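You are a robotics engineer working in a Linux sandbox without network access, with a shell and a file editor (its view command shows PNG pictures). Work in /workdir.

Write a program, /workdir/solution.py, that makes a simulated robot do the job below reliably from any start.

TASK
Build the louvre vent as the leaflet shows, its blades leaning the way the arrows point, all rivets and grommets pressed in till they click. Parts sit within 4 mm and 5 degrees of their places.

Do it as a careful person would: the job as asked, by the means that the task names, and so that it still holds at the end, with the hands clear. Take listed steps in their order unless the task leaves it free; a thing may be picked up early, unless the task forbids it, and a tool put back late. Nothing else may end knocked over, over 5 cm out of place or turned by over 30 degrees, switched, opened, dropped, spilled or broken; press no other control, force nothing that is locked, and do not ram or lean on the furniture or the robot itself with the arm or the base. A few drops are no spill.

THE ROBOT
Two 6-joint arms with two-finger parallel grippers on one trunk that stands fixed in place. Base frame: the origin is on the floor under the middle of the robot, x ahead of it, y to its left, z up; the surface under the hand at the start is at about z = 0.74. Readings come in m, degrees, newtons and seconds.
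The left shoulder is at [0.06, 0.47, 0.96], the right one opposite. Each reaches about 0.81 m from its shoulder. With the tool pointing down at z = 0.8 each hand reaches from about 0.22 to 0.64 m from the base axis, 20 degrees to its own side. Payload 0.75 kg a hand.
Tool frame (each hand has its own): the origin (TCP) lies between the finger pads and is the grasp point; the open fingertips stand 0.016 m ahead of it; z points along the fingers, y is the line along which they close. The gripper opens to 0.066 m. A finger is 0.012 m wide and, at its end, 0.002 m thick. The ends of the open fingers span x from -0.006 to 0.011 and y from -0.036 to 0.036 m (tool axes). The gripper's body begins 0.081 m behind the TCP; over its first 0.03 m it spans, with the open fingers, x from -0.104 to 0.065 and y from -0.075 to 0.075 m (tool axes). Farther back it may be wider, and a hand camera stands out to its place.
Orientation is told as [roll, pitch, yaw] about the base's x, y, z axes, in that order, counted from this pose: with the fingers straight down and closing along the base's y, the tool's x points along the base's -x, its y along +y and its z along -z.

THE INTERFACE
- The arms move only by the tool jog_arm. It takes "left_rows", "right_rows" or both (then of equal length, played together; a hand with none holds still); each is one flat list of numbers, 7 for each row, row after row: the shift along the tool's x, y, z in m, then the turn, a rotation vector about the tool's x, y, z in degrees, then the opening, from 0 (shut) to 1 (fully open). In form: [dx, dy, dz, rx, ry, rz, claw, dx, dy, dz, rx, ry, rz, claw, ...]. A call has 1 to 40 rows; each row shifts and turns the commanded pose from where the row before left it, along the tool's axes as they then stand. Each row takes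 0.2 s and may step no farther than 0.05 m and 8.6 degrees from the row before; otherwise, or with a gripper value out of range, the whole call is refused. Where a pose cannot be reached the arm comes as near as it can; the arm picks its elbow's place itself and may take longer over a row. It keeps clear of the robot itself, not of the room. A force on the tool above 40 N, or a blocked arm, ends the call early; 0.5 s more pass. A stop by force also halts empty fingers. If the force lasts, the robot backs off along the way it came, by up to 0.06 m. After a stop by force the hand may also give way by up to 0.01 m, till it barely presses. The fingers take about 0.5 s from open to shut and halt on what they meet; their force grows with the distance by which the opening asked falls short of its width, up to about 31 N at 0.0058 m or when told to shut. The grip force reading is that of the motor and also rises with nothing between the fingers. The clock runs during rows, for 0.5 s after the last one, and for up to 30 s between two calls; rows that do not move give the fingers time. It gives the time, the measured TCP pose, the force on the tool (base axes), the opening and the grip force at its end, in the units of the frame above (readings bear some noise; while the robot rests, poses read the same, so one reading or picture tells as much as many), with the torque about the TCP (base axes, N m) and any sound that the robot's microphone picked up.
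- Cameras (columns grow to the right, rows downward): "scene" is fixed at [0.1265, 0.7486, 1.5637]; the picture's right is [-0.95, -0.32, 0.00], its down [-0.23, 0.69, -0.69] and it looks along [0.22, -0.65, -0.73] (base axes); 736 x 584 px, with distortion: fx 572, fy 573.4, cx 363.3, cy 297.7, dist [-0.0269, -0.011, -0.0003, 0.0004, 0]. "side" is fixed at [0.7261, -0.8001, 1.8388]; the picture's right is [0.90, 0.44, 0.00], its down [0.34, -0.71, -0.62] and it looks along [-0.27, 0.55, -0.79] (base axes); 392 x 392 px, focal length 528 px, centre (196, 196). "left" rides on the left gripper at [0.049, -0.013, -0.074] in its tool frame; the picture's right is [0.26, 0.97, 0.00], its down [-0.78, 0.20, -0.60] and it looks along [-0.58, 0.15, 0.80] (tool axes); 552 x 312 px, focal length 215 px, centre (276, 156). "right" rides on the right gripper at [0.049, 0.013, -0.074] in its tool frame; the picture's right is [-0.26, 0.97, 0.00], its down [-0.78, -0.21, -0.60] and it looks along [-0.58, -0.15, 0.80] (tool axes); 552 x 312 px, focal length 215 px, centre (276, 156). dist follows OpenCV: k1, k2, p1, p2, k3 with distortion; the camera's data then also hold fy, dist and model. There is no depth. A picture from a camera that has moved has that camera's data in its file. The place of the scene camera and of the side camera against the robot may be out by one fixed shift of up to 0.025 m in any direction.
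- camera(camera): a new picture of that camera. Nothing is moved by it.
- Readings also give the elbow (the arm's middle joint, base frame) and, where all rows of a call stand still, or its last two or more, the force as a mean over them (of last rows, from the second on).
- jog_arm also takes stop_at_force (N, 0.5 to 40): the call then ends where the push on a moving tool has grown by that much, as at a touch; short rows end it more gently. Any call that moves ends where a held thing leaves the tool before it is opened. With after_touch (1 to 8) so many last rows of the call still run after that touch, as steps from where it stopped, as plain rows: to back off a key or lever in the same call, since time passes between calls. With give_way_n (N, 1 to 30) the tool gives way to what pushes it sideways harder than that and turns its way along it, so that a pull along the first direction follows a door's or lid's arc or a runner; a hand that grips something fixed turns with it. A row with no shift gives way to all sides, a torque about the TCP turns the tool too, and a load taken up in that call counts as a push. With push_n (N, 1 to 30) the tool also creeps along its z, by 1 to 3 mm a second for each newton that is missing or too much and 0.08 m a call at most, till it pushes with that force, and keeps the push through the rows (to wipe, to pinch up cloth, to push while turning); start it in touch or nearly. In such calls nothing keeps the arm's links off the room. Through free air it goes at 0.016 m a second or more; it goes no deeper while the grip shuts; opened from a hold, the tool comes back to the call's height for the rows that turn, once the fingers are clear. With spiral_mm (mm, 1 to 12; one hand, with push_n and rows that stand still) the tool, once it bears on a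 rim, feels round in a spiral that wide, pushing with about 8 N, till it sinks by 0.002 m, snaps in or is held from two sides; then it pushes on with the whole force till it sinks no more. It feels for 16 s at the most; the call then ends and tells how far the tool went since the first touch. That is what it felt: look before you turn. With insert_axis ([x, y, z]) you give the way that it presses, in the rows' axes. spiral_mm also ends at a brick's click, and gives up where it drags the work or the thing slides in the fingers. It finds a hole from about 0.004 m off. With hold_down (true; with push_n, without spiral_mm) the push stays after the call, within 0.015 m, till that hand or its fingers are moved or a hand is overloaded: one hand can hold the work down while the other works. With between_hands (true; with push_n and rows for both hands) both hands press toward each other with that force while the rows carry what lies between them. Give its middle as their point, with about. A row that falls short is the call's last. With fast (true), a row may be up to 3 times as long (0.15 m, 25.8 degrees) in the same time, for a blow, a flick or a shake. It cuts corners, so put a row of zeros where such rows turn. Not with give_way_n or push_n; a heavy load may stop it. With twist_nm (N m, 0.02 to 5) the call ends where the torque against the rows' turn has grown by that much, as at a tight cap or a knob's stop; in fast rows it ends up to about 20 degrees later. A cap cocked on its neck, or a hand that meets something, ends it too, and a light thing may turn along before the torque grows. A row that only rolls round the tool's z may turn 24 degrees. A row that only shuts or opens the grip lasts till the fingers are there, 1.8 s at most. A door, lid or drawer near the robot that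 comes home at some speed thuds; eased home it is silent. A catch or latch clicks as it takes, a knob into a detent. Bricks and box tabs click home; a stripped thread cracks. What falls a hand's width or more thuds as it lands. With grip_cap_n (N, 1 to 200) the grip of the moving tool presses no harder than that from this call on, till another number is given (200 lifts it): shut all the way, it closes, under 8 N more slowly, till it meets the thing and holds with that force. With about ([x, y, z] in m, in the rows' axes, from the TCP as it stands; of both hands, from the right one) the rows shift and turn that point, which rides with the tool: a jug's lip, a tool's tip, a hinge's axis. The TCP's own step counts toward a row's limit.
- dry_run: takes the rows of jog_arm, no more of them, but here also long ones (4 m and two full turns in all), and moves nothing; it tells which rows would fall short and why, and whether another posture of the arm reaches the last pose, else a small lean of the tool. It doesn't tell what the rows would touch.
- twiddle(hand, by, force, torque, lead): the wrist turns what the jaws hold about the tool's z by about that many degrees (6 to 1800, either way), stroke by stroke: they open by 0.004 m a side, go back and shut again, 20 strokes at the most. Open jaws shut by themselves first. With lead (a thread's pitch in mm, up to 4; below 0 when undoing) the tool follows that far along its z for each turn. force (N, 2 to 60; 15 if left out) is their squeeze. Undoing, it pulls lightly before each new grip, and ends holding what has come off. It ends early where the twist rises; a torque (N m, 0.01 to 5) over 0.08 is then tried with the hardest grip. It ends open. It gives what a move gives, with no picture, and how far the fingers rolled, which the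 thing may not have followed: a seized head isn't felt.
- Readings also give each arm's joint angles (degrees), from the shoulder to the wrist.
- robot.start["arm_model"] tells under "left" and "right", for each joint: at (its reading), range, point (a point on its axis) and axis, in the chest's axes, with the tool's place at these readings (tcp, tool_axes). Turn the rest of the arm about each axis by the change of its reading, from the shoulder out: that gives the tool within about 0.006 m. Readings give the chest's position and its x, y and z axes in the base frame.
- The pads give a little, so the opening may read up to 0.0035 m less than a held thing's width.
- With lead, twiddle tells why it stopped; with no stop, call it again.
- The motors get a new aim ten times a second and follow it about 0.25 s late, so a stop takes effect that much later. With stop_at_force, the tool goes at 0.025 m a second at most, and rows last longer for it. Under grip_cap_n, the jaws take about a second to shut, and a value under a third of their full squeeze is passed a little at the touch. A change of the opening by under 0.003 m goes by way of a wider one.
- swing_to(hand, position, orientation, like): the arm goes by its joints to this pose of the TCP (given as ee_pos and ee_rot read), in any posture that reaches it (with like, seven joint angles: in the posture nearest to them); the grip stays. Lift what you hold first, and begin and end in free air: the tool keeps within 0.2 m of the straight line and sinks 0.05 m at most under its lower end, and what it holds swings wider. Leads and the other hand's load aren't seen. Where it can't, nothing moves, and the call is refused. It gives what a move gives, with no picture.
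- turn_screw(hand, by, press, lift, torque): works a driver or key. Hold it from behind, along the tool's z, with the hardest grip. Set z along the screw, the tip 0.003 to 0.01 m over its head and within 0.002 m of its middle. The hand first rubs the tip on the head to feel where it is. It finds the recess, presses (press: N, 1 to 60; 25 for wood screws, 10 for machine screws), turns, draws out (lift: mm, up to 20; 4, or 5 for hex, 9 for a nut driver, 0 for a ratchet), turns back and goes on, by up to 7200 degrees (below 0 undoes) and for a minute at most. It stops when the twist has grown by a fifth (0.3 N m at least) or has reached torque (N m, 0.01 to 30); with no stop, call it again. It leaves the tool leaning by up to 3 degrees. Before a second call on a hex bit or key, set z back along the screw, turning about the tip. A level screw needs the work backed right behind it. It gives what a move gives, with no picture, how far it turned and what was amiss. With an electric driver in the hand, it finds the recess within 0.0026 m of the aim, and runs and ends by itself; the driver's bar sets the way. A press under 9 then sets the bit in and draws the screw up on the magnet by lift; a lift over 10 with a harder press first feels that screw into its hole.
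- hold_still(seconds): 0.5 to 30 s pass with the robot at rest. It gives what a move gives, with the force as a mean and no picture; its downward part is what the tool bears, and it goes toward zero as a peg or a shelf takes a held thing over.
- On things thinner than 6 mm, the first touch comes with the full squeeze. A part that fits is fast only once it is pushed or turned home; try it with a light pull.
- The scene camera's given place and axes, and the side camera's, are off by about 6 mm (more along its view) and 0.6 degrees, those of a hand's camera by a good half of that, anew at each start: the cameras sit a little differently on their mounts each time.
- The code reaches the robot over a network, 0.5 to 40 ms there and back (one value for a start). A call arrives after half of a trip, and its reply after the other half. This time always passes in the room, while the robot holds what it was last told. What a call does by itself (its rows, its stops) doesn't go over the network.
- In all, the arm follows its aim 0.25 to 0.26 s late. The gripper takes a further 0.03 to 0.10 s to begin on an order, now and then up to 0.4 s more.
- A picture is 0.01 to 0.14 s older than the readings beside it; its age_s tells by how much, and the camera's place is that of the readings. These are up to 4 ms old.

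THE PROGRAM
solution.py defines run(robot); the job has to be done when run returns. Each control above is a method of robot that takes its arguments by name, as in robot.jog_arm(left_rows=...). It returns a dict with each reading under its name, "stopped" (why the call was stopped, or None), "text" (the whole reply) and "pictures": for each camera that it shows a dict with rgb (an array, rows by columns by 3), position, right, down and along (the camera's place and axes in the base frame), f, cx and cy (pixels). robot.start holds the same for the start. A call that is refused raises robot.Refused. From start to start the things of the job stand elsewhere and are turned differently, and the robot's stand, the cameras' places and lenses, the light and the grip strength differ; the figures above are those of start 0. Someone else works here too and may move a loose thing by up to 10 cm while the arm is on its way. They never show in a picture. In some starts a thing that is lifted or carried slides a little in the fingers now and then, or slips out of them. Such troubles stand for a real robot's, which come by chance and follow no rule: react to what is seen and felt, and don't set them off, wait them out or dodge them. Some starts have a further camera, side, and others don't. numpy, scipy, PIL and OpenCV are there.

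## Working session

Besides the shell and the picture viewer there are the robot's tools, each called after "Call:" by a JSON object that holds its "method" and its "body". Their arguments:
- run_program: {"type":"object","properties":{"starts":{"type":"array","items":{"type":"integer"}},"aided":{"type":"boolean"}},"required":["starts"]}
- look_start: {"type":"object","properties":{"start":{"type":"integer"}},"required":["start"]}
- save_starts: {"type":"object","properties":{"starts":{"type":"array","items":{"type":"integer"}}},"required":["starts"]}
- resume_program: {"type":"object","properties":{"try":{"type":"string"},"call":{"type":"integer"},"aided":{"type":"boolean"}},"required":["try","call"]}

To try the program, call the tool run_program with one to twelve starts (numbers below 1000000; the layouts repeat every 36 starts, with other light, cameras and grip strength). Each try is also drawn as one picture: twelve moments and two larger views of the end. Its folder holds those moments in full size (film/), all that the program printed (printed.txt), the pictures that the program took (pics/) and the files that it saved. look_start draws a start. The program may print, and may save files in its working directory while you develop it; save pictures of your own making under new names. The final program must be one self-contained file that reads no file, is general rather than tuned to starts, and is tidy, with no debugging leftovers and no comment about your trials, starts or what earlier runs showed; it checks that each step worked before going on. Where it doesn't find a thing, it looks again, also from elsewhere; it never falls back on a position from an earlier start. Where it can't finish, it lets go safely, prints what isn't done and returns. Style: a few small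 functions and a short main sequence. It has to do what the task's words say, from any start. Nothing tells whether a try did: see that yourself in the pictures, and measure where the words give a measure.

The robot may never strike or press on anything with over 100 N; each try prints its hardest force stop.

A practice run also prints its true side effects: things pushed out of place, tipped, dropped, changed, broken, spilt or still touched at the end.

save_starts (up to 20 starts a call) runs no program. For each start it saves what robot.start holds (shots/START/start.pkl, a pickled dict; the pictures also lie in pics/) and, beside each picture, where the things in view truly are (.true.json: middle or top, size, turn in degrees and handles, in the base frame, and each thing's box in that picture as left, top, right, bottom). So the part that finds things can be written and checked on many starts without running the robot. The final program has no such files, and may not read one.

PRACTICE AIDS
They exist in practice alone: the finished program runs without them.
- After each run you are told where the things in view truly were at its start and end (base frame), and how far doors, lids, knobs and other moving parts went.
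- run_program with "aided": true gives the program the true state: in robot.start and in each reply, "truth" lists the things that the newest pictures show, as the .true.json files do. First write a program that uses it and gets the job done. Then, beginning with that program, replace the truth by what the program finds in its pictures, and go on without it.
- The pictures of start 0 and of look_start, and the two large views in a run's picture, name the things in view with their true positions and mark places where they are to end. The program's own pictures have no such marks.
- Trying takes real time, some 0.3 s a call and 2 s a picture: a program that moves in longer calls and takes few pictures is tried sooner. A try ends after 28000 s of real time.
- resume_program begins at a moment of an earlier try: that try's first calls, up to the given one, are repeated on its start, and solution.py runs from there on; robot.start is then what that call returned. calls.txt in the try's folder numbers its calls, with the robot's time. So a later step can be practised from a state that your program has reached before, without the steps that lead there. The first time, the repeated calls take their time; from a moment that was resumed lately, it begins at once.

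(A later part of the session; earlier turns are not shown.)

Call:
{"method": "run_program", "body": {"starts": [0,3,6,8,13,22,26,34]}}

```text
start 0: the program ran to its end; ended at 796 s after 452 calls; force stops 0; side effects: none; picture: runs/012_start0/film.png
truly, at the start (base frame, m): insect screen middle [0.567, -0.265, 0.761], turned -90.0 degrees; slotted blade comb middle [0.37, 0.02, 0.775], turned 0.0 degrees; slotted blade comb middle [0.315, 0.02, 0.775], turned 0.0 degrees; louvre blade middle [0.305, -0.265, 0.775], turned -90.0 degrees; louvre blade middle [0.336, -0.265, 0.775], turned -90.0 degrees; louvre blade middle [0.367, -0.265, 0.775], turned -90.0 degrees; louvre blade middle [0.398, -0.265, 0.775], turned -90.0 degrees; louvre blade middle [0.429, -0.265, 0.775], turned -90.0 degrees; louvre blade middle [0.46, -0.265, 0.775], turned -90.0 degrees; face frame middle [0.527, 0.386, 0.77], turned -109.0 degrees; push rivet middle [0.272, 0.297, 0.751], turned 102.0 degrees; rubber grommet middle [0.32, 0.375, 0.768], turned -90.0 degrees; push rivet middle [0.406, 0.191, 0.763], turned 177.0 degrees; rubber grommet middle [0.32, 0.32, 0.768], turned -90.0 degrees; push rivet middle [0.537, 0.219, 0.763], turned -71.0 degrees; rubber grommet middle [0.32, 0.265, 0.768], turned -90.0 degrees
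truly, at the end (base frame, m): insect screen middle [0.462, 0.017, 0.771], turned -90.0 degrees; slotted blade comb middle [0.309, 0.018, 0.775], turned 0.0 degrees; slotted blade comb middle [0.254, 0.018, 0.775], turned 0.0 degrees; louvre blade middle [0.241, -0.267, 0.775], turned -90.0 degrees; louvre blade middle [0.274, -0.267, 0.775], turned -90.0 degrees; louvre blade middle [0.303, -0.267, 0.775], turned -90.0 degrees; louvre blade middle [0.334, -0.267, 0.775], turned -90.0 degrees; louvre blade middle [0.365, -0.267, 0.775], turned -90.0 degrees; louvre blade middle [0.398, -0.267, 0.775], turned -90.0 degrees; face frame middle [0.471, 0.384, 0.77], turned -109.0 degrees; push rivet middle [0.314, 0.209, 0.765], turned 164.0 degrees; rubber grommet middle [0.408, 0.139, 0.764], turned 132.0 degrees; push rivet middle [0.315, 0.319, 0.765], turned -167.0 degrees; rubber grommet middle [0.518, 0.139, 0.764], turned 164.0 degrees; push rivet middle [0.314, 0.263, 0.765], turned -72.0 degrees; rubber grommet middle [0.408, -0.105, 0.764], turned -48.0 degrees

             ~^^^^^^^^^
  File "solution.py", line 1080, in next_move
    raise Trouble(f"no hand can bring the {part.name} to its place")
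<run_path>.Trouble: no hand can bring the comb to its place

calls 452 pics 135 sim 795.6 cpu 109

start 3: the program ran to its end; ended at 217 s after 76 calls; force stops 0; side effects: none; picture: runs/012_start3/film.png
truly, at the start (base frame, m): insect screen middle [0.567, -0.215, 0.761], turned -90.0 degrees; slotted blade comb middle [0.37, 0.07, 0.775], turned 0.0 degrees; slotted blade comb middle [0.315, 0.07, 0.775], turned 0.0 degrees; louvre blade middle [0.305, -0.215, 0.775], turned -90.0 degrees; louvre blade middle [0.336, -0.215, 0.775], turned -90.0 degrees; louvre blade middle [0.367, -0.215, 0.775], turned -90.0 degrees; louvre blade middle [0.398, -0.215, 0.775], turned -90.0 degrees; louvre blade middle [0.429, -0.215, 0.775], turned -90.0 degrees; louvre blade middle [0.46, -0.215, 0.775], turned -90.0 degrees; face frame middle [0.535, 0.355, 0.77], turned -90.0 degrees; push rivet middle [0.298, 0.198, 0.763], turned 118.0 degrees; rubber grommet middle [0.32, 0.425, 0.768], turned -90.0 degrees; push rivet middle [0.307, 0.458, 0.763], turned 154.0 degrees; rubber grommet middle [0.32, 0.37, 0.768], turned -90.0 degrees; push rivet middle [0.413, 0.358, 0.759], turned 88.0 degrees; rubber grommet middle [0.32, 0.315, 0.768], turned -90.0 degrees
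truly, at the end (base frame, m): insect screen middle [0.567, -0.215, 0.761], turned -90.0 degrees; slotted blade comb middle [0.37, 0.07, 0.775], turned 0.0 degrees; slotted blade comb middle [0.315, 0.07, 0.775], turned 0.0 degrees; louvre blade middle [0.305, -0.215, 0.775], turned -90.0 degrees; louvre blade middle [0.336, -0.215, 0.775], turned -90.0 degrees; louvre blade middle [0.367, -0.215, 0.775], turned -90.0 degrees; louvre blade middle [0.398, -0.215, 0.775], turned -90.0 degrees; louvre blade middle [0.429, -0.215, 0.775], turned -90.0 degrees; louvre blade middle [0.46, -0.215, 0.775], turned -90.0 degrees; face frame middle [0.535, 0.355, 0.77], turned -90.0 degrees; push rivet middle [0.298, 0.198, 0.763], turned 118.0 degrees; rubber grommet middle [0.32, 0.425, 0.768], turned -90.0 degrees; push rivet middle [0.307, 0.458, 0.763], turned 154.0 degrees; rubber grommet middle [0.32, 0.37, 0.768], turned -90.0 degrees; push rivet middle [0.413, 0.358, 0.759], turned 88.0 degrees; rubber grommet middle [0.32, 0.315, 0.768], turned -90.0 degrees
ine 1410, in g
    try: r = f(*a, **k)
             ~^^^^^^^^^
  File "solution.py", line 1002, in seek
    raise Trouble(f"a {parts[0].name} was not found")
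<run_path>.Trouble: a rivet was not found

calls 76 pics 37 sim 217.2 cpu 49

start 6: the program ran to its end; ended at 871 s after 448 calls; force stops 0; side effects: none; picture: runs/012_start6/film.png
truly, at the start (base frame, m): insect screen middle [0.667, -0.315, 0.761], turned -90.0 degrees; slotted blade comb middle [0.47, -0.03, 0.775], turned 0.0 degrees; slotted blade comb middle [0.415, -0.03, 0.775], turned 0.0 degrees; louvre blade middle [0.405, -0.315, 0.775], turned -90.0 degrees; louvre blade middle [0.436, -0.315, 0.775], turned -90.0 degrees; louvre blade middle [0.467, -0.315, 0.775], turned -90.0 degrees; louvre blade middle [0.498, -0.315, 0.775], turned -90.0 degrees; louvre blade middle [0.529, -0.315, 0.775], turned -90.0 degrees; louvre blade middle [0.56, -0.315, 0.775], turned -90.0 degrees; face frame middle [0.639, 0.33, 0.77], turned 8.0 degrees; push rivet middle [0.515, 0.149, 0.763], turned -60.0 degrees; rubber grommet middle [0.42, 0.325, 0.768], turned -90.0 degrees; push rivet middle [0.387, 0.024, 0.763], turned 179.0 degrees; rubber grommet middle [0.42, 0.27, 0.768], turned -90.0 degrees; push rivet middle [0.4, 0.386, 0.751], turned 99.0 degrees; rubber grommet middle [0.42, 0.215, 0.768], turned -90.0 degrees
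truly, at the end (base frame, m): insect screen middle [0.464, -0.029, 0.795], turned -90.0 degrees; slotted blade comb middle [0.305, -0.029, 0.775], turned 0.0 degrees; slotted blade comb middle [0.25, -0.029, 0.775], turned 0.0 degrees; louvre blade middle [0.239, -0.314, 0.775], turned -90.0 degrees; louvre blade middle [0.27, -0.314, 0.775], turned -90.0 degrees; louvre blade middle [0.301, -0.314, 0.775], turned -90.0 degrees; louvre blade middle [0.332, -0.314, 0.775], turned -90.0 degrees; louvre blade middle [0.361, -0.313, 0.775], turned -90.0 degrees; louvre blade middle [0.392, -0.313, 0.775], turned -90.0 degrees; face frame middle [0.482, 0.33, 0.77], turned 8.0 degrees; push rivet middle [0.31, 0.216, 0.765], turned -63.0 degrees; rubber grommet middle [0.403, 0.094, 0.764], turned 162.0 degrees; push rivet middle [0.31, 0.272, 0.765], turned 166.0 degrees; rubber grommet middle [0.513, 0.094, 0.764], turned -176.0 degrees; push rivet middle [0.366, 0.389, 0.751], turned -128.0 degrees; rubber grommet middle [0.403, -0.15, 0.764], turned -148.0 degrees
py", line 1217, in put
    enter(move)
    ~~~~~^^^^^^
  File "solution.py", line 1176, in enter
    raise Trouble(f"the {arm.held.name} does not go in")
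<run_path>.Trouble: the screen does not go in

calls 448 pics 98 sim 870.8 cpu 83

start 8: the program ran to its end; ended at 697 s after 397 calls; force stops 0; side effects: none; picture: runs/012_start8/film.png
truly, at the start (base frame, m): insect screen middle [0.617, -0.415, 0.761], turned -90.0 degrees; slotted blade comb middle [0.42, -0.13, 0.775], turned 0.0 degrees; slotted blade comb middle [0.365, -0.13, 0.775], turned 0.0 degrees; louvre blade middle [0.355, -0.415, 0.775], turned -90.0 degrees; louvre blade middle [0.386, -0.415, 0.775], turned -90.0 degrees; louvre blade middle [0.417, -0.415, 0.775], turned -90.0 degrees; louvre blade middle [0.448, -0.415, 0.775], turned -90.0 degrees; louvre blade middle [0.479, -0.415, 0.775], turned -90.0 degrees; louvre blade middle [0.51, -0.415, 0.775], turned -90.0 degrees; face frame middle [0.585, 0.155, 0.77], turned -90.0 degrees; push rivet middle [0.389, 0.274, 0.751], turned -18.0 degrees; rubber grommet middle [0.37, 0.225, 0.768], turned -90.0 degrees; push rivet middle [0.447, 0.313, 0.751], turned 141.0 degrees; rubber grommet middle [0.37, 0.17, 0.768], turned -90.0 degrees; push rivet middle [0.453, 0.251, 0.763], turned 159.0 degrees; rubber grommet middle [0.37, 0.115, 0.768], turned -90.0 degrees
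truly, at the end (base frame, m): insect screen middle [0.467, -0.13, 0.771], turned -91.0 degrees; slotted blade comb middle [0.314, -0.129, 0.775], turned 0.0 degrees; slotted blade comb middle [0.259, -0.129, 0.775], turned 0.0 degrees; louvre blade middle [0.244, -0.414, 0.775], turned -91.0 degrees; louvre blade middle [0.275, -0.414, 0.775], turned -91.0 degrees; louvre blade middle [0.306, -0.414, 0.775], turned -91.0 degrees; louvre blade middle [0.337, -0.414, 0.775], turned -91.0 degrees; louvre blade middle [0.368, -0.414, 0.775], turned -91.0 degrees; louvre blade middle [0.401, -0.414, 0.775], turned -91.0 degrees; face frame middle [0.485, 0.154, 0.77], turned -91.0 degrees; push rivet middle [0.372, 0.273, 0.751], turned -44.0 degrees; push rivet middle [0.356, 0.158, 0.76], turned 10.0 degrees; rubber grommet middle [0.522, -0.009, 0.764], turned -35.0 degrees; rubber grommet middle [0.411, -0.251, 0.764], turned -91.0 degrees; rubber grommet middle [0.521, -0.253, 0.764], turned -80.0 degrees; vent housing middle [0.467, -0.13, 0.783], turned -90.0 degrees
py", line 1217, in put
    enter(move)
    ~~~~~^^^^^^
  File "solution.py", line 1176, in enter
    raise Trouble(f"the {arm.held.name} does not go in")
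<run_path>.Trouble: the screen does not go in

calls 397 pics 115 sim 697.2 cpu 87

start 13: the program ran to its end; ended at 260 s after 94 calls; force stops 0; side effects: none; picture: runs/012_start13/film.png
truly, at the start (base frame, m): insect screen middle [0.567, -0.315, 0.761], turned -90.0 degrees; slotted blade comb middle [0.37, -0.03, 0.775], turned 0.0 degrees; slotted blade comb middle [0.315, -0.03, 0.775], turned 0.0 degrees; louvre blade middle [0.305, -0.315, 0.775], turned -90.0 degrees; louvre blade middle [0.336, -0.315, 0.775], turned -90.0 degrees; louvre blade middle [0.367, -0.315, 0.775], turned -90.0 degrees; louvre blade middle [0.398, -0.315, 0.775], turned -90.0 degrees; louvre blade middle [0.429, -0.315, 0.775], turned -90.0 degrees; louvre blade middle [0.46, -0.315, 0.775], turned -90.0 degrees; face frame middle [0.551, 0.304, 0.769], turned -90.0 degrees; push rivet middle [0.498, 0.181, 0.763], turned 93.0 degrees; rubber grommet middle [0.32, 0.325, 0.768], turned -90.0 degrees; push rivet middle [0.443, 0.133, 0.763], turned 94.0 degrees; rubber grommet middle [0.32, 0.27, 0.768], turned -90.0 degrees; push rivet middle [0.354, 0.434, 0.747], turned 2.0 degrees; rubber grommet middle [0.32, 0.215, 0.768], turned -90.0 degrees
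truly, at the end (base frame, m): insect screen middle [0.567, -0.315, 0.761], turned -90.0 degrees; slotted blade comb middle [0.37, -0.03, 0.775], turned 0.0 degrees; slotted blade comb middle [0.315, -0.03, 0.775], turned 0.0 degrees; louvre blade middle [0.305, -0.315, 0.775], turned -90.0 degrees; louvre blade middle [0.336, -0.315, 0.775], turned -90.0 degrees; louvre blade middle [0.367, -0.315, 0.775], turned -90.0 degrees; louvre blade middle [0.398, -0.315, 0.775], turned -90.0 degrees; louvre blade middle [0.429, -0.315, 0.775], turned -90.0 degrees; louvre blade middle [0.46, -0.315, 0.775], turned -90.0 degrees; face frame middle [0.551, 0.304, 0.769], turned -90.0 degrees; push rivet middle [0.437, 0.271, 0.763], turned 90.0 degrees; rubber grommet middle [0.32, 0.325, 0.768], turned -90.0 degrees; push rivet middle [0.443, 0.133, 0.763], turned 94.0 degrees; rubber grommet middle [0.32, 0.27, 0.768], turned -90.0 degrees; push rivet middle [0.368, 0.087, 0.76], turned -89.0 degrees; rubber grommet middle [0.32, 0.215, 0.768], turned -90.0 degrees
ion.py", line 1131, in check_hold
    raise Trouble(f"the {move.arm.held.name} is not seen " + ("at its place" if part_seen else "in the hand"))
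<run_path>.Trouble: the rivet is not seen at its place

calls 94 pics 30 sim 259.7 cpu 57

start 22: the program ran to its end; ended at 262 s after 89 calls; force stops 0; side effects: none; picture: runs/012_start22/film.png
truly, at the start (base frame, m): insect screen middle [0.562, -0.196, 0.761], turned -85.0 degrees; slotted blade comb middle [0.37, 0.07, 0.775], turned 0.0 degrees; slotted blade comb middle [0.315, 0.07, 0.775], turned 0.0 degrees; louvre blade middle [0.305, -0.215, 0.775], turned -90.0 degrees; louvre blade middle [0.336, -0.215, 0.775], turned -90.0 degrees; louvre blade middle [0.367, -0.215, 0.775], turned -90.0 degrees; louvre blade middle [0.398, -0.215, 0.775], turned -90.0 degrees; louvre blade middle [0.429, -0.215, 0.775], turned -90.0 degrees; louvre blade middle [0.46, -0.215, 0.775], turned -90.0 degrees; face frame middle [0.533, 0.439, 0.77], turned 29.0 degrees; push rivet middle [0.288, 0.476, 0.751], turned -90.0 degrees; rubber grommet middle [0.32, 0.425, 0.768], turned -90.0 degrees; push rivet middle [0.461, 0.236, 0.763], turned 102.0 degrees; rubber grommet middle [0.32, 0.37, 0.768], turned -90.0 degrees; push rivet middle [0.57, 0.266, 0.763], turned -172.0 degrees; rubber grommet middle [0.32, 0.315, 0.768], turned -90.0 degrees
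truly, at the end (base frame, m): insect screen middle [0.562, -0.196, 0.761], turned -85.0 degrees; slotted blade comb middle [0.37, 0.07, 0.775], turned 0.0 degrees; slotted blade comb middle [0.315, 0.07, 0.775], turned 0.0 degrees; louvre blade middle [0.305, -0.215, 0.775], turned -90.0 degrees; louvre blade middle [0.336, -0.215, 0.775], turned -90.0 degrees; louvre blade middle [0.367, -0.215, 0.775], turned -90.0 degrees; louvre blade middle [0.398, -0.215, 0.775], turned -90.0 degrees; louvre blade middle [0.429, -0.215, 0.775], turned -90.0 degrees; louvre blade middle [0.46, -0.215, 0.775], turned -90.0 degrees; face frame middle [0.533, 0.439, 0.77], turned 29.0 degrees; push rivet middle [0.288, 0.476, 0.751], turned -90.0 degrees; rubber grommet middle [0.32, 0.425, 0.768], turned -90.0 degrees; push rivet middle [0.461, 0.236, 0.763], turned 102.0 degrees; rubber grommet middle [0.32, 0.37, 0.768], turned -90.0 degrees; push rivet middle [0.57, 0.266, 0.763], turned -172.0 degrees; rubber grommet middle [0.32, 0.315, 0.768], turned -90.0 degrees
ine 1410, in g
    try: r = f(*a, **k)
             ~^^^^^^^^^
  File "solution.py", line 1002, in seek
    raise Trouble(f"a {parts[0].name} was not found")
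<run_path>.Trouble: a rivet was not found

calls 89 pics 42 sim 261.8 cpu 55

start 26: the program ran to its end; ended at 936 s after 493 calls; force stops 0; side effects: none; picture: runs/012_start26/film.png
truly, at the start (base frame, m): insect screen middle [0.667, -0.315, 0.761], turned -90.0 degrees; slotted blade comb middle [0.47, -0.03, 0.775], turned 0.0 degrees; slotted blade comb middle [0.415, -0.03, 0.775], turned 0.0 degrees; louvre blade middle [0.405, -0.315, 0.775], turned -90.0 degrees; louvre blade middle [0.436, -0.315, 0.775], turned -90.0 degrees; louvre blade middle [0.467, -0.315, 0.775], turned -90.0 degrees; louvre blade middle [0.498, -0.315, 0.775], turned -90.0 degrees; louvre blade middle [0.529, -0.315, 0.775], turned -90.0 degrees; louvre blade middle [0.56, -0.315, 0.775], turned -90.0 degrees; face frame middle [0.64, 0.273, 0.77], turned 11.0 degrees; push rivet middle [0.459, 0.467, 0.748], turned -142.0 degrees; rubber grommet middle [0.42, 0.325, 0.768], turned -90.0 degrees; push rivet middle [0.375, 0.035, 0.751], turned -131.0 degrees; rubber grommet middle [0.42, 0.27, 0.768], turned -90.0 degrees; push rivet middle [0.497, 0.407, 0.751], turned -120.0 degrees; rubber grommet middle [0.42, 0.215, 0.768], turned -90.0 degrees
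truly, at the end (base frame, m): insect screen middle [0.473, -0.032, 0.771], turned -91.0 degrees; slotted blade comb middle [0.318, -0.028, 0.775], turned -2.0 degrees; slotted blade comb middle [0.263, -0.027, 0.775], turned -2.0 degrees; louvre blade middle [0.243, -0.312, 0.775], turned -92.0 degrees; louvre blade middle [0.274, -0.313, 0.775], turned -92.0 degrees; louvre blade middle [0.305, -0.313, 0.775], turned -92.0 degrees; louvre blade middle [0.336, -0.314, 0.775], turned -92.0 degrees; louvre blade middle [0.367, -0.315, 0.775], turned -92.0 degrees; louvre blade middle [0.398, -0.316, 0.775], turned -92.0 degrees; face frame middle [0.504, 0.269, 0.77], turned 9.0 degrees; push rivet middle [0.329, 0.161, 0.765], turned -68.0 degrees; rubber grommet middle [0.421, 0.091, 0.764], turned -65.0 degrees; push rivet middle [0.33, 0.217, 0.765], turned -136.0 degrees; rubber grommet middle [0.531, 0.088, 0.764], turned -51.0 degrees; push rivet middle [0.333, 0.326, 0.765], turned 115.0 degrees; rubber grommet middle [0.414, -0.153, 0.764], turned -56.0 degrees

             ~^^^^^^^^^
  File "solution.py", line 1080, in next_move
    raise Trouble(f"no hand can bring the {part.name} to its place")
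<run_path>.Trouble: no hand can bring the comb to its place

calls 493 pics 124 sim 935.8 cpu 110

start 34: the program ran to its end; ended at 165 s after 43 calls; force stops 1, the hardest at 40 N; side effects: none; picture: runs/012_start34/film.png
truly, at the start (base frame, m): insect screen middle [0.567, -0.415, 0.761], turned -90.0 degrees; slotted blade comb middle [0.37, -0.13, 0.775], turned 0.0 degrees; slotted blade comb middle [0.315, -0.13, 0.775], turned 0.0 degrees; louvre blade middle [0.305, -0.415, 0.775], turned -90.0 degrees; louvre blade middle [0.336, -0.415, 0.775], turned -90.0 degrees; louvre blade middle [0.367, -0.415, 0.775], turned -90.0 degrees; louvre blade middle [0.398, -0.415, 0.775], turned -90.0 degrees; louvre blade middle [0.429, -0.415, 0.775], turned -90.0 degrees; louvre blade middle [0.46, -0.415, 0.775], turned -90.0 degrees; face frame middle [0.536, 0.167, 0.77], turned -93.0 degrees; push rivet middle [0.302, 0.343, 0.747], turned 180.0 degrees; rubber grommet middle [0.32, 0.225, 0.768], turned -90.0 degrees; push rivet middle [0.417, 0.305, 0.751], turned -63.0 degrees; rubber grommet middle [0.32, 0.17, 0.768], turned -90.0 degrees; push rivet middle [0.319, 0.004, 0.763], turned 54.0 degrees; rubber grommet middle [0.32, 0.115, 0.768], turned -90.0 degrees
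truly, at the end (base frame, m): insect screen middle [0.567, -0.415, 0.761], turned -90.0 degrees; slotted blade comb middle [0.37, -0.13, 0.775], turned 0.0 degrees; slotted blade comb middle [0.315, -0.13, 0.775], turned 0.0 degrees; louvre blade middle [0.305, -0.415, 0.775], turned -90.0 degrees; louvre blade middle [0.336, -0.415, 0.775], turned -90.0 degrees; louvre blade middle [0.367, -0.415, 0.775], turned -90.0 degrees; louvre blade middle [0.398, -0.415, 0.775], turned -90.0 degrees; louvre blade middle [0.429, -0.415, 0.775], turned -90.0 degrees; louvre blade middle [0.46, -0.415, 0.775], turned -90.0 degrees; face frame middle [0.536, 0.167, 0.77], turned -93.0 degrees; push rivet middle [0.302, 0.343, 0.747], turned 180.0 degrees; rubber grommet middle [0.32, 0.225, 0.768], turned -90.0 degrees; push rivet middle [0.417, 0.305, 0.751], turned -63.0 degrees; rubber grommet middle [0.32, 0.17, 0.768], turned -90.0 degrees; push rivet middle [0.319, 0.004, 0.763], turned 54.0 degrees; rubber grommet middle [0.32, 0.115, 0.768], turned -90.0 degrees
^^^^^^^^^^^^^^^^^^^^^^^^^^^^^^^^^^^^^^^^^^^^^^^^^^^^^^^^^^^
  File "solution.py", line 690, in send
    raise Trouble(f"the {self.hand} arm was stopped")
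<run_path>.Trouble: the right arm was stopped

calls 43 pics 18 sim 164.9 cpu 31
```

```bash
cd /workdir; cat > lg.sh <<'E'
#!/bin/bash
# lg.sh run [verbose] : short log
if [ -z "$2" ]; then X='^    pic .* q0.[5-9]'; else X='NOTHING'; fi
grep -v -e "all q0.[5-9]" -e "board q0.[5-9]" -e "housing q0.[5-9]" -e "^    best" -e "^seek \[" -e "^next_leg" -e "^take_hold" -e "^pull" -e "$X" runs/*$1/log.txt | sed '/^Traceback/,$d; /File "/,$d' | sed 's/  */ /g; s/\[ /[/g; s/-0\. /0 /g; s/\. / /g; s/\[call /[/; s/ -> / /; s/ ! call / !/' | cut -c1-200
E
./lg.sh 012_start0
```

```text
 odds 177.5
 odds 170.6
 odds 192.9
 odds 184.3
orient [13 t39] housing 1
seek [17 t55] [[2.0, 366.0, -2.0, 1.0, -18]]
 odds 154.5
 odds 134.9
orient [19 t67] frame -18
seek [33 t115] [[12.0, 200.0, 12.0, 1.0, 0], [-254.0, 276.0, 0.0, 1.0, 0], [-120.0, 171.0, 12.0, 1.0, 0], [-246.0, 440.0, -0.0, 1.0, 0]]
next_move [33 t115] rivet left cost 0.3 lean 10>10 from [11.6 199.7 12 ] to [-150 244.5 13.3] final True
 lined [50 t144] [-0.2 0.8 -0.5 0.2 0 0.3]
 at 6 lag -0.6 [-0.6 0 -0.6 0 0 0.1] F [0 0 2.3]
 at 0 lag 0.7 [-1 0 0.7 0.1 0.2 0 ] F [-1.8 0.8 2.9]
sits [57 t152] True rivet [-0.4 -0.5 0.1 -0.1 -0.1 0 ]
next_move [57 t152] rivet left cost 1.1 lean 10>10 from [-253.6 276.2 0 ] to [-150 189.5 13.3] final True
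 lined [73 t179] [0.9 -0.4 0.4 -0.1 -0.2 0.3]
 at 6 lag 6.5 [1.9 -1.6 6.4 -0.5 -0.7 0.2] F [-3.6 2.5 14.8]
 !76 t198.7 None the left tool went since the first touch: [-0.0019, 0.0037, -0.0042]
 at 0 lag 8.4 [5 -2 8 -1.8 -2 1.1] F [-2.2 -1.6 4.1]
 pic 24 l rivet q0.49 [0 -0.5 -0.1 0.6 -0.5 0 ]
 lined [85 t210] [0 0.4 -0.2 0 -0.1 0.1]
 at 6 lag 4.5 [1.4 -1.6 4.4 -0.5 -0.3 0.1] F [-1.3 1.1 8.9]
 !88 t230.5 None the left tool went since the first touch: [0.0, -0.0001, -0.0038]
 at 0 lag 2.8 [5.7 -4.1 2.4 -2 -2.4 0.6] F [8.7 -7.3 8.8]
sits [93 t236] True rivet [0.2 0.9 -0.5 -0.2 0 0 ]
next_move [93 t236] rivet left cost 0.4 lean 10>10 from [-119.9 170.6 12 ] to [-150 299.5 13.3] final True
 lined [114 t264] [-0.4 0.1 0.5 0 0.1 -0.2]
 at 6 lag -0.3 [-0.1 0.4 -0.3 0.1 0.3 0.3] F [-0.2 -1.6 2.3]
 at 0 lag -0.1 [-0.4 0.3 -0.1 0.1 0.4 -0.2] F [0.4 1.7 4.6]
sits [121 t272] True rivet [0.2 0.1 0.3 -0.2 0 0 ]
next_move [121 t272] rivet left cost 1.2 lean 10>10 from [-246.5 439.6 -0.1] to [-150 354.5 13.3] final True
 lined [136 t295] [-0.1 0.1 0.6 -0.1 0.1 0.2]
 at 6 lag 1.2 [-0.3 0.1 1.2 0 -0.1 -0.1] F [0.1 0.6 2.1]
 at 0 lag 0.3 [0.8 -0.1 0.3 0 -0.2 -0.1] F [-2 1.3 1.6]
sits [143 t303] True rivet [0.4 -0.5 0.5 0.1 -0.2 0 ]
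slide_board [181 t364] [-2.5 0.6 0 0 0 0.1] board [465.5 19.8 753.4] -0.1
next_move [181 t364] grommet left cost 9.6 lean 20>20 from [-205 189.5 12.8] to [-180 -130 6.5] final False
 lined [196 t401] [0.3 -0.5 -0.5 -0.2 -0.1 0 ]
 at 0 lag -1.0 [-0.1 0.7 -1.1 0.2 0.1 0.1] F [-3 8.2 1.8]
sits [202 t408] True grommet [-0.3 1.4 -1.1 -0.3 -0.1 0 ]
next_move [202 t408] grommet right cost 0.9 lean 10>10 from [-181 -129 5.4] to [55 -122.3 8 ] final True
 lined [216 t443] [-0.7 0 -0.5 0 0.2 0 ]
 at 0 lag 0.9 [-0.7 -0.8 0.9 -0.2 0.3 0 ] F [-4.3 -3.1 3.3]
 !218 t444.9 None heard: snap
 at 0 lag 1.0 [-0.4 -0.3 0.9 -0.1 0.2 0 ] F [-1.5 -1.2 4.3]
sits [223 t450] True grommet [0.1 -0.2 0.5 0.1 -0.1 0 ]
next_move [223 t450] grommet left cost 9.5 lean 20>20 from [-205 244.5 12.8] to [-180 -130 6.5] final False
 lined [240 t492] [-0.7 -0.4 -0.4 0.1 -0.3 -0.1]
 at 0 lag 0.8 [-0.3 -0.3 0.7 -0.1 -0.5 -0.1] F [0.2 -1.7 0.7]
sits [246 t498] True grommet [-0.4 0.9 -0.9 -0.3 -0.1 0 ]
next_move [246 t498] grommet right cost 0.6 lean 10>10 from [-180.8 -129.4 5.6] to [-55 -122.3 8 ] final True
 lined [261 t532] [0.1 0.3 -0.5 0.2 -0.1 0.1]
 at 0 lag 5.2 [1.5 1 5.1 0.4 -0.6 0 ] F [-1 -2.9 6.9]
 !264 t539.1 stopped in row 1 (right hand): it sank and bears again, or is held from two sides; the commanded pose is now the measured one the right tool went since the first touch: [-0.0012, -0.001, 
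 at 0 lag 0.4 [0.7 1.2 0.2 1.3 -1.3 -0.3] F [-0.4 -0.5 5.1]
sits [269 t544] True grommet [0.3 -0.1 0.4 0 -0.1 0 ]
next_move [269 t544] grommet left cost 1.4 lean 10>10 from [-205 299.5 12.8] to [55 122.3 8 ] final True
 lined [286 t581] [-0.6 0.3 0.2 0.2 0.1 0 ]
 at 0 lag 0.4 [1.1 0.1 0.3 0.1 -0.3 0.2] F [1.7 -0.3 3.7]
 !288 t583.5 None heard: snap
 at 0 lag -0.1 [0.9 0 -0.2 0.1 -0.3 0.2] F [0.9 0.2 3.7]
sits [293 t589] True grommet [-0.2 0.4 0.4 0.1 -0.2 0 ]
next_move [293 t589] grommet left cost 1.5 lean 10>10 from [-205 354.5 12.8] to [-55 122.3 8 ] final True
 lined [306 t615] [-0.1 0.3 0.9 0.2 -0.1 -0.1]
 at 0 lag 0.3 [0.2 -0.4 0.2 0.1 -0.1 -0.2] F [-0.4 -0.5 4 ]
 at 0 lag 0.7 [1.1 -0.9 0.6 0 -0.3 0.1] F [0.3 -0.8 3.3]
 !309 t619.1 None heard: snap
sits [314 t624] True grommet [-0.2 -0.1 0.4 0.3 -0.1 0 ]
next_move [314 t624] screen right cost 11.5 lean 20>20 from [42 -285.5 0 ] to [0 0 4.] final True
 lined [331 t662] [0.8 0.2 0.5 0.2 -0.2 0 ]
 at 50 lag -5.1 [0.6 -1.2 -5.7 -0.1 -0.3 0 ] F [0.4 1.1 0.8]
 at 41 lag -2.3 [0.7 -0.1 -3.2 -0.5 -0.1 0 ] F [-5.7 -7.7 -0.4]
 at 21 lag -4.6 [-1 -1.4 -5.8 -0.5 0.3 0 ] F [-2.4 -2.6 1.7]
 at 1 lag 4.6 [1.2 0.8 4.1 -0.1 -0.2 0 ] F [1.3 4.5 13 ]
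 lined [350 t681] [-0.3 -0.1 -1.7 -0.2 0.1 0.1]
 at 50 lag -4.2 [-0.2 -1.3 -4.4 0 0.1 0 ] F [1.5 2.4 1.3]
 at 41 lag 2.0 [1.4 1.8 1.2 0.1 -0.5 0 ] F [-1.7 -3.2 1.5]
 at 21 lag -1.9 [-0.5 0.2 -2.3 0.2 0 0.1] F [0.9 1.9 0.9]
 at 1 lag 4.5 [1.2 1.2 4.2 0.1 -0.2 0.1] F [-6.4 -8.1 4.3]
 lined [366 t697] [0.1 -0.4 0 0 0 0.1]
 at 50 lag -3.5 [-0.3 -1.4 -4.7 -0.3 0.5 0.1] F [-6.8 -10.1 -0.4]
 at 41 lag -4.6 [-1.4 -1.5 -5.5 -0.4 0.1 0.1] F [-2.2 -3.3 1.4]
 at 21 lag -1.8 [0.6 1.4 -2.2 -0.1 -0.2 0.1] F [-7 -9.1 0.2]
 at 1 lag 4.6 [1.4 0.6 4.2 0 -0.2 0.2] F [0.1 5 14.1]
 lined [383 t713] [-0.6 0.1 -0.8 -0.2 -0.1 0.3]
 at 50 lag 2.5 [-1.6 -0.8 0.8 -0.6 0.5 -0.2] F [-0.8 -0.4 2.1]
 at 41 lag 0.5 [-0.2 -0.8 -0.4 -0.4 0.2 -0.4] F [6 8.3 -0.4]
 at 21 lag -2.9 [-1.3 -1.4 -3.8 -0.5 0.1 0 ] F [-3 -4.6 1.5]
 at 1 lag 4.7 [-0.9 -1.2 4.3 -0.1 -0.2 0 ] F [-5.2 -7.2 6.5]
 lined [404 t738] [-1.3 -1.1 -5.9 -0.3 0.2 -0.1]
 at 50 lag 2.5 [0.9 1.2 0.5 1 -0.4 0.1] F [-5.9 -8.9 -0.5]
 at 41 lag -0.7 [0.2 -0.6 -1.1 -0.1 0.2 -0.3] F [-6.3 -10.2 -0.5]
 at 21 lag -1.6 [-0.1 -0.5 -2.8 -0.5 0.3 -0.1] F [-3.3 -2.7 1 ]
 at 1 lag 4.6 [1.5 1 4.2 0 -0.2 0 ] F [-2.1 -1.4 6.8]
 lined [425 t760] [0.4 -0.8 0.4 -0.1 0.1 -0.2]
 at 50 lag 1.3 [1.3 -0.4 1.3 0 0 -0.1] F [1.3 1.7 1.8]
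 at 41 lag -0.6 [0.5 -0.8 -0.6 0 0 -0.2] F [1.9 3.1 2 ]
 at 21 lag 1.9 [0.9 -0.9 1.2 0.3 -0.2 -0.1] F [1.3 1.6 1.7]
 at 1 lag 4.5 [1.2 1.2 4.3 0 -0.1 -0.1] F [-6 -9.4 2.8]
TROUBLE [438 t774] put the screen does not go in
FAILED screen the screen does not go in
TROUBLE [444 t783] next_move no hand can bring the comb to its place
FAILED comb no hand can bring the comb to its place
TROUBLE [448 t789] next_move no hand can bring the comb to its place
FAILED comb no hand can bring the comb to its place
```

```bash
cd /workdir; ./lg.sh 012_start6 | grep -v -e odds -e "^sits.*True" | cut -c1-150 | head -90
```

```text
orient [9 t21] housing -1
seek [11 t26] [[15.0, 359.0, -3.0, 1.0, 98]]
orient [13 t38] frame 99
seek [23 t71] [[-226.0, 414.0, 0.0, 1.0, 0], [-111.0, 179.0, 12.0, 1.0, 0], [-239.0, 253.0, 12.0, 1.0, 0], [-239.0, 53.0, 12.0, 1.0, 0]]
next_move [23 t71] rivet left cost 0.7 lean 10>10 from [-225.7 413.7 0.2] to [-150 244.5 13.3] final True
 pic 12 l rivet q0.29 [0 0 0 0 0 0.]
TROUBLE [25 t79] take_hold the rivet is not where it was
FAILED rivet the rivet is not where it was
next_move [27 t82] rivet left cost 0.3 lean 10>10 from [-110.9 178.6 12.1] to [-150 244.5 13.3] final True
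 lined [39 t101] [0.1 -0.1 1.2 0.1 0.6 0.2]
 at 6 lag 0.2 [0 -0.3 0.2 0 0 0 ] F [1.8 -1.2 0.6]
 at 0 lag 0.3 [-0.1 -0.5 0.3 0 0 0 ] F [1.3 -0.5 3.4]
next_move [46 t109] rivet left cost 0.3 lean 10>10 from [-239.4 253.5 12.2] to [-150 354.5 13.3] final True
 lined [62 t133] [-0.4 0.2 -0.8 -0.1 0 0 ]
 at 6 lag 0.1 [1.2 -0.4 0.1 -0.1 -0.3 -0.2] F [0.3 0.3 2.5]
 at 0 lag 0.2 [0.1 0 0.2 0 -0.1 0.2] F [-0.2 0.2 7 ]
next_move [69 t141] rivet left cost 0.6 lean 10>10 from [-238.5 53.3 12.2] to [-150 299.5 13.3] final True
 lined [88 t173] [-0.5 0.6 -0.7 0 0 -0.1]
 at 6 lag -0.4 [0 0 -0.4 0.1 0 0 ] F [-4 1.8 1.6]
 at 0 lag 0.4 [-0.4 0.1 0.4 0.2 0.2 -0.1] F [-2.5 0.7 5.9]
slide_board [174 t326] [-1.9 -1.2 -0.1 0 0 -0.4] board [464.9 -23.7 753.2] 0.7
next_move [174 t326] grommet right cost 5.5 lean 40>40 from [-205 189.5 12.8] to [55 -122.3 8 ] final True
 lined [193 t368] [0.6 0.8 0.5 0.1 -0.1 0.1]
 at 0 lag 6.2 [0.7 1.2 6.1 0.4 0 0.1] F [-6.2 -4.3 9.5]
 !196 t388.5 None the right tool went since the first touch: [-0.0011, -0.002, -0.0021]
 at 0 lag 5.0 [2.3 0.4 4.7 1.9 -1.7 0.6] F [0 1.1 6.7]
 pic 44 r grommet q0.45 [0 0 0 0 0 0.]
 lined [205 t400] [-0.1 0 0.2 0.1 0.1 -0.3]
 at 0 lag 6.1 [2.2 2.4 6 0.8 -0.4 0 ] F [-4.7 -3.3 7.2]
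 !208 t420.0 None the right tool went since the first touch: [0.0015, 0.0003, -0.0003]
 at 0 lag 6.8 [6.4 5.5 6.4 2 -2 0.2] F [8.1 5.6 6.8]
 lined [216 t431] [0.1 -0.6 -0.8 -0.1 0.1 -0.4]
 at 0 lag 4.4 [2.8 0.1 4.3 0.3 -0.3 -0.3] F [-8.9 -6.5 8.3]
 !219 t449.6 stopped in row 1 (right hand): it sank and bears again, or is held from two sides; the commanded pose is now the measured one the right t
 at 0 lag 4.2 [0.1 -1.3 3.6 3.3 -2.1 0.6] F [0 0.9 1.1]
 lined [228 t462] [-1.1 -0.3 -1.4 0 0.4 -0.1]
 at 0 lag 6.2 [-0.1 1.1 6.1 0.7 -0.1 0.1] F [-6.6 -3.8 7.9]
 !231 t481.2 None the right tool went since the first touch: [0.0022, 0.003, -0.0001]
 at 0 lag 7.1 [5.2 5.7 6.7 1.7 -1.4 -0.6] F [-1.3 -4.1 11.3]
 lined [239 t492] [-0.5 1.3 -0.1 0.2 0.3 -0.1]
 at 0 lag 5.8 [1.9 2.5 5.7 0.4 -0.3 0.1] F [-6.7 -3.3 8.9]
 !242 t512.1 None the right tool went since the first touch: [0.0011, 0.0002, -0.0003]
 at 0 lag 7.0 [6.5 5.1 6.5 2.1 -1.8 -1 ] F [6.6 4.1 7.6]
 lined [252 t526] [0.4 -0.7 0 0 0.2 -0.2]
 at 0 lag 6.2 [2.4 0.2 6.1 0.3 -0.5 0.1] F [-7.3 -2.8 8.3]
 !255 t545.7 None the right tool went since the first touch: [0.0015, 0.0004, -0.0001]
 at 0 lag 7.0 [7.4 2.9 6.5 1.4 -2.1 0.4] F [1.2 2.8 7.2]
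TROUBLE [259 t551] put the grommet does not go in
FAILED grommet the grommet does not go in
next_move [263 t557] grommet left cost 8.9 lean 10>10 from [-205 244.5 12.8] to [-180 125 6.5] final False
 lined [278 t591] [-0.2 -0.4 0.6 -0.1 -0.1 0.2]
 at 0 lag -1.8 [0.2 1.1 -1.9 0.3 0.1 0.1] F [-3.1 3.8 2.5]
next_move [284 t597] grommet right cost 1.2 lean 20>20 from [-180.2 126.6 6.1] to [-55 -122.3 8 ] final True
 lined [298 t631] [0.1 0.6 0.9 0.2 -0.1 0.1]
 at 0 lag 5.6 [1.2 0.9 5.6 0.2 -0.4 0.1] F [-5.7 -5.8 12.2]
 !301 t637.7 stopped in row 1 (right hand): it sank and bears again, or is held from two sides; the commanded pose is now the measured one the right t
 at 0 lag 0.8 [1.8 1.7 0.5 1 -1.5 0.2] F [-2.2 -2.4 7 ]
next_move [306 t643] grommet left cost 1.6 lean 10>10 from [-205 299.5 12.8] to [55 122.3 8 ] final True
 lined [326 t684] [-0.5 -0.3 0.3 -0.1 0 0.1]
 at 0 lag 5.2 [2.7 -2 5 -0.6 -0.8 0.2] F [-0.6 0.1 4.4]
 !329 t704.7 None the left tool went since the first touch: [-0.0011, 0.0001, -0.0002]
 at 0 lag 6.3 [6.9 -5.4 5.6 -2.5 -2.9 -0.6] F [1.9 -4.1 7.8]
 lined [340 t720] [-0.1 -0.6 0.9 -0.1 0 0.1]
 at 0 lag -0.4 [-0.3 -0.5 -0.4 0 0 0.1] F [0.3 -0.7 2.2]
 at 0 lag 0.0 [0 -0.7 0 -0.3 0.1 0.2] F [-1 1.2 0.7]
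 !343 t723.5 None heard: snap
next_move [348 t729] grommet left cost 1.3 lean 10>10 from [-205 354.5 12.8] to [-55 122.3 8 ] final True
 lined [363 t758] [0.2 -0.6 0.6 -0.3 0 0.2]
 at 0 lag 1.7 [0.6 0 1.6 -0.2 -0.2 -0.1] F [-0.5 1.1 3.2]
 at 0 lag 1.5 [0.4 -0.1 1.4 -0.2 -0.1 -0.1] F [-3.4 3.8 3.8]
 !368 t763.3 None heard: snap
 !369 t764.0 None heard: pop
next_move [373 t768] screen right cost 2.1 lean 20>20 from [42 -285.5 0 ] to [0 0 4.] final True
 lined [393 t810] [0.4 0.2 0.1 0 -0.1 0.2]
 at 50 lag 7.5 [2 0.5 3.9 -0.2 -2.4 0 ] F [0 1.5 4.2]
 lined [402 t820] [0.1 0.5 0.5 0.1 0 -0.1]
 at 50 lag 7.4 [1.1 -0.2 2.6 -0.1 -3.5 -0.3] F [-0.1 0 4.1]
 lined [410 t828] [0.5 0.3 0.8 -0.2 0.2 -0.1]
 at 50 lag 7.1 [1.9 -0.9 0.6 -0.1 -4.7 0.1] F [2.4 4.1 4.1]
 lined [418 t836] [-0.3 0.1 -1.4 0 0 0 ]
 at 50 lag 7.5 [0.5 -0.3 4.2 -0.2 -2.3 0 ] F [-0.2 1.3 4.3]
 lined [426 t844] [-0.7 1.2 -0.8 0.2 0 0.1]
 at 50 lag 6.8 [0 -0.9 -1.1 -0.1 -5.8 0.1] F [2.4 4.6 4.1]
 lined [438 t858] [0.4 -0.6 0.2 0 0 0.1]
 at 50 lag 7.4 [1.3 -1.4 6.7 -0.1 -0.3 0 ] F [5.6 7.6 4.6]
TROUBLE [442 t862] put the screen does not go in
FAILED screen the screen does not go in
```

```bash
cd /workdir; for s in 8 26; do echo == $s; ./lg.sh 012_start$s | grep -v -e odds -e "^sits.*True" -e "lined" -e "lag -*[0-2]\." -e "None heard" | cut -c1-140 | head -42; done
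```

```text
== 8
orient [12 t37] housing 1
seek [15 t52] [[9.0, 284.0, -3.0, 1.0, 0]]
orient [17 t64] frame 0
seek [33 t110] [[-193.0, 400.0, 11.0, 1.0, 0], [-59.0, 409.0, -0.0, 1.0, 0], [-123.0, 380.0, 12.0, 1.0, 0], [-150.0, 503.0, -5.0, -0.0, 113]
next_move [33 t110] rivet left cost 0.2 lean 10>10 from [-192.6 400.4 11.5] to [-150 244.5 13.3] final True
 pic 16 l rivet q0.36 [0 0 0 0 0 0.]
TROUBLE [35 t115] take_hold the rivet is not where it was
FAILED rivet the rivet is not where it was
next_move [37 t118] rivet left cost 0.3 lean 10>10 from [-59.2 409.2 -0.2] to [-150 244.5 13.3] final True
 at 6 lag 8.2 [3.2 -3.3 8.1 -0.6 -0.7 0 ] F [-0.4 -0.3 11.8]
 !52 t153.2 stopped in row 1 (left hand): it sank and bears again, or is held from two sides; the commanded pose is now the measured one the
next_move [57 t159] rivet left cost 0.2 lean 10>10 from [-123.1 379.6 11.8] to [-150 189.5 13.3] final True
 at 6 lag 6.7 [1.5 -1.6 6.6 -0.5 -0.3 0 ] F [-0.1 0.4 9.3]
 !78 t190.9 stopped in row 1 (left hand): it sank and bears again, or is held from two sides; the commanded pose is now the measured one the
 at 0 lag 4.1 [8.7 -9.2 3.6 -2.6 -2.3 -0.2] F [-1.4 2.7 3.6]
 pic 26 l rivet q0.43 [0 0 0 0 0 0.]
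 pic 27 l rivet q0.43 [0 0 0 0 0 0.]
TROUBLE [85 t198] check_hold the rivet is not seen in the hand
FAILED rivet the rivet is not seen in the hand
next_move [89 t204] rivet left cost 6.3 lean 30>60 from [-150.1 503.5 -5.4] to [-150 299.5 13.3] final True
 at 6 lag 6.2 [2.2 -1.5 6.1 -0.6 -0.3 0.3] F [-6.5 3.8 9.4]
 !103 t244.6 None the left tool went since the first touch: [-0.0003, 0.0008, -0.004]
 at 0 lag 8.5 [4.1 -2.9 8.2 -1.7 -1.5 -0.5] F [-3.9 -1.5 7 ]
 at 6 lag 3.2 [0.5 -0.5 3.1 -0.3 -0.2 0 ] F [-7.2 3.1 7.4]
 at 0 lag 9.2 [1.5 -1.2 9.1 -0.6 -0.1 0.2] F [-9.7 5.6 14.3]
 !116 t275.2 stopped in row 1 (left hand): it sank and bears again, or is held from two sides; the commanded pose is now the measured one th
 pic 33 l rivet q0.25 [0 0 0 0 0 0.]
sits [121 t280] False rivet [0 0 0 0 0 0.]
slide_board [181 t371] [-2.8 -0.9 0 0 0 0.6] board [465.9 -134.9 753.1] -1.1
next_move [181 t371] grommet right cost 0.8 lean 10>10 from [-205 189.5 12.8] to [55 -122.3 8 ] final True
 at 0 lag 5.1 [1.7 0.3 5.1 0.1 -0.5 -0.1] F [-4 -3.5 8.6]
 !199 t407.2 stopped in row 1 (right hand): it sank and bears again, or is held from two sides; the commanded pose is now the measured one t
next_move [204 t412] grommet right cost 1.6 lean 20>20 from [-205 244.5 12.8] to [-55 -122.3 8 ] final True
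next_move [229 t452] grommet left cost 4.6 lean 40>40 from [-205 299.5 12.8] to [55 122.3 8 ] final True
 at 0 lag 4.6 [1.6 -0.9 4.5 -0.3 -0.1 0.1] F [-8.5 7.7 5.6]
 !249 t506.8 None the left tool went since the first touch: [0.0004, 0.0003, -0.0013]
 at 0 lag 5.9 [5.2 -3.5 5.4 -2.2 -1.5 0.5] F [-9.1 8 14.6]
next_move [269 t530] grommet left cost 1.5 lean 10>10 from [-205 354.5 12.8] to [-55 122.3 8 ] final True
next_move [293 t568] screen right cost 0.6 lean 10>10 from [42 -285.5 0 ] to [0 0 4.] final True
 at 50 lag 3.3 [1.5 0.5 1.3 -0.1 -1.4 0 ] F [-0.1 -0.5 3.8]
 at 1 lag 5.2 [-0.1 0.7 4.5 0 -0.5 0 ] F [-0.9 -1.3 14.8]
 at 50 lag 4.1 [2.1 0.4 1.2 -0.1 -2 0.1] F [-0.2 0.8 5.2]
== 26
orient [9 t21] housing 1
seek [11 t27] [[16.0, 301.0, -1.0, 1.0, 102]]
orient [13 t38] frame 102
seek [25 t77] [[-243.0, 215.0, 12.0, 1.0, 0], [-163.0, 495.0, -5.0, 0.0, -54], [-250.0, 64.0, 0.0, 1.0, 0], [-128.0, 434.0, -2.0, -1.0, 0]]
next_move [25 t77] rivet left cost 0.2 lean 10>10 from [-243.3 215 12.3] to [-150 299.5 13.3] final True
next_move [45 t108] rivet left cost 6.2 lean 30>60 from [-163.3 494.7 -4.7] to [-150 189.5 13.3] final True
 pic 20 l all q0.47 [0 0 0 0 0 0.]
 at 6 lag 3.9 [2.4 0.2 3.8 0.2 0 -0.1] F [-3.6 8.3 5.6]
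 !64 t143.8 stopped in row 1 (left hand): it sank and bears again, or is held from two sides; the commanded pose is now the measured one the
next_move [69 t149] rivet left cost 0.6 lean 10>10 from [-250 64.2 0.3] to [-150 244.5 13.3] final True
next_move [93 t185] rivet left cost 33.2 lean 40>50 from [-127.9 434.8 -2 ] to [-180 125 7.2] final False
 pic 29 l all q0.48 [-0.7 -0.6 0.2 0 -0.1 -0.1]
next_move [111 t223] rivet left cost 13.8 lean 25>70 from [-180 124.8 7 ] to [-150 354.5 13.3] final True
slide_board [197 t382] [-7.1 2.6 0 0 0 1.7] board [470 -29.9 753.4] -1.5
next_move [197 t382] grommet right cost 5.3 lean 40>40 from [-205 189.5 12.8] to [55 -122.3 8 ] final True
 pic 47 r all q0.37 [0 0 0 0 0 0.]
 at 0 lag 6.6 [1.1 1.3 6.5 0.5 -0.4 0 ] F [-6 -3.7 7.3]
 !215 t431.8 None the right tool went since the first touch: [0.0009, 0.0005, -0.0009]
 at 0 lag 6.4 [6.2 4.3 6 1.5 -1.9 -0.9] F [-13 -5.7 13.1]
 at 0 lag 6.0 [2.2 1.6 5.9 0.4 -0.4 0.2] F [-7.3 -4.7 9.5]
 !230 t467.5 None the right tool went since the first touch: [0.0027, 0.0016, -0.0005]
 at 0 lag 6.5 [8.3 5.7 6 1.8 -2.1 -0.5] F [-1.8 -1.2 7.1]
 at 0 lag 6.3 [2.6 0.9 6.1 0.3 -0.5 -0.2] F [-6.6 -3.1 8.3]
 !243 t501.2 None the right tool went since the first touch: [0.0013, 0.0, -0.0007]
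 at 0 lag 6.5 [7.5 3.5 6 1.8 -2.2 0.5] F [3.1 4.3 5 ]
 pic 53 r grommet q0.44 [0 0 0 0 0 0.]
 at 0 lag 6.1 [1.1 1.4 5.9 0.5 -0.6 0 ] F [-7.4 -4.8 9.5]
 !257 t535.5 None the right tool went since the first touch: [0.0022, 0.0011, -0.0009]
 at 0 lag 6.5 [7.2 5.2 5.8 2.4 -2.7 -1.1] F [-2.8 -2.6 10.5]
 pic 55 r grommet q0.45 [0 0 0 0 0 0.]
 at 0 lag 6.0 [2.4 1.9 5.9 0.4 -0.5 -0.1] F [-8.1 -2.8 9.4]
 !269 t567.1 None the right tool went since the first touch: [0.0017, 0.0026, -0.0008]
 at 0 lag 6.1 [9.3 7.2 5.5 2 -2.3 -0.4] F [-2.6 -2 7.8]
 at 0 lag 5.4 [1.3 1.1 5.3 0.5 -0.3 0 ] F [-8 -4 9.5]
 !280 t598.7 None the right tool went since the first touch: [0.0019, 0.003, -0.0004]
 at 0 lag 6.2 [7.2 6 5.7 1.8 -2.3 -0.6] F [-3 -3.3 9.2]
TROUBLE [284 t605] put the grommet does not go in
FAILED grommet the grommet does not go in
next_move [288 t610] grommet left cost 9.1 lean 10>10 from [-205 244.5 12.8] to [-180 125 6.5] final False
next_move [313 t655] grommet right cost 1.4 lean 20>20 from [-181.3 126.2 6.2] to [-55 -122.3 8 ] final True
 at 0 lag 5.8 [0.8 2.1 5.6 0.7 -0.2 0.2] F [-7.6 -6 14.5]
 !330 t708.9 None the right tool went since the first touch: [0.0013, 0.0006, -0.0017]
```

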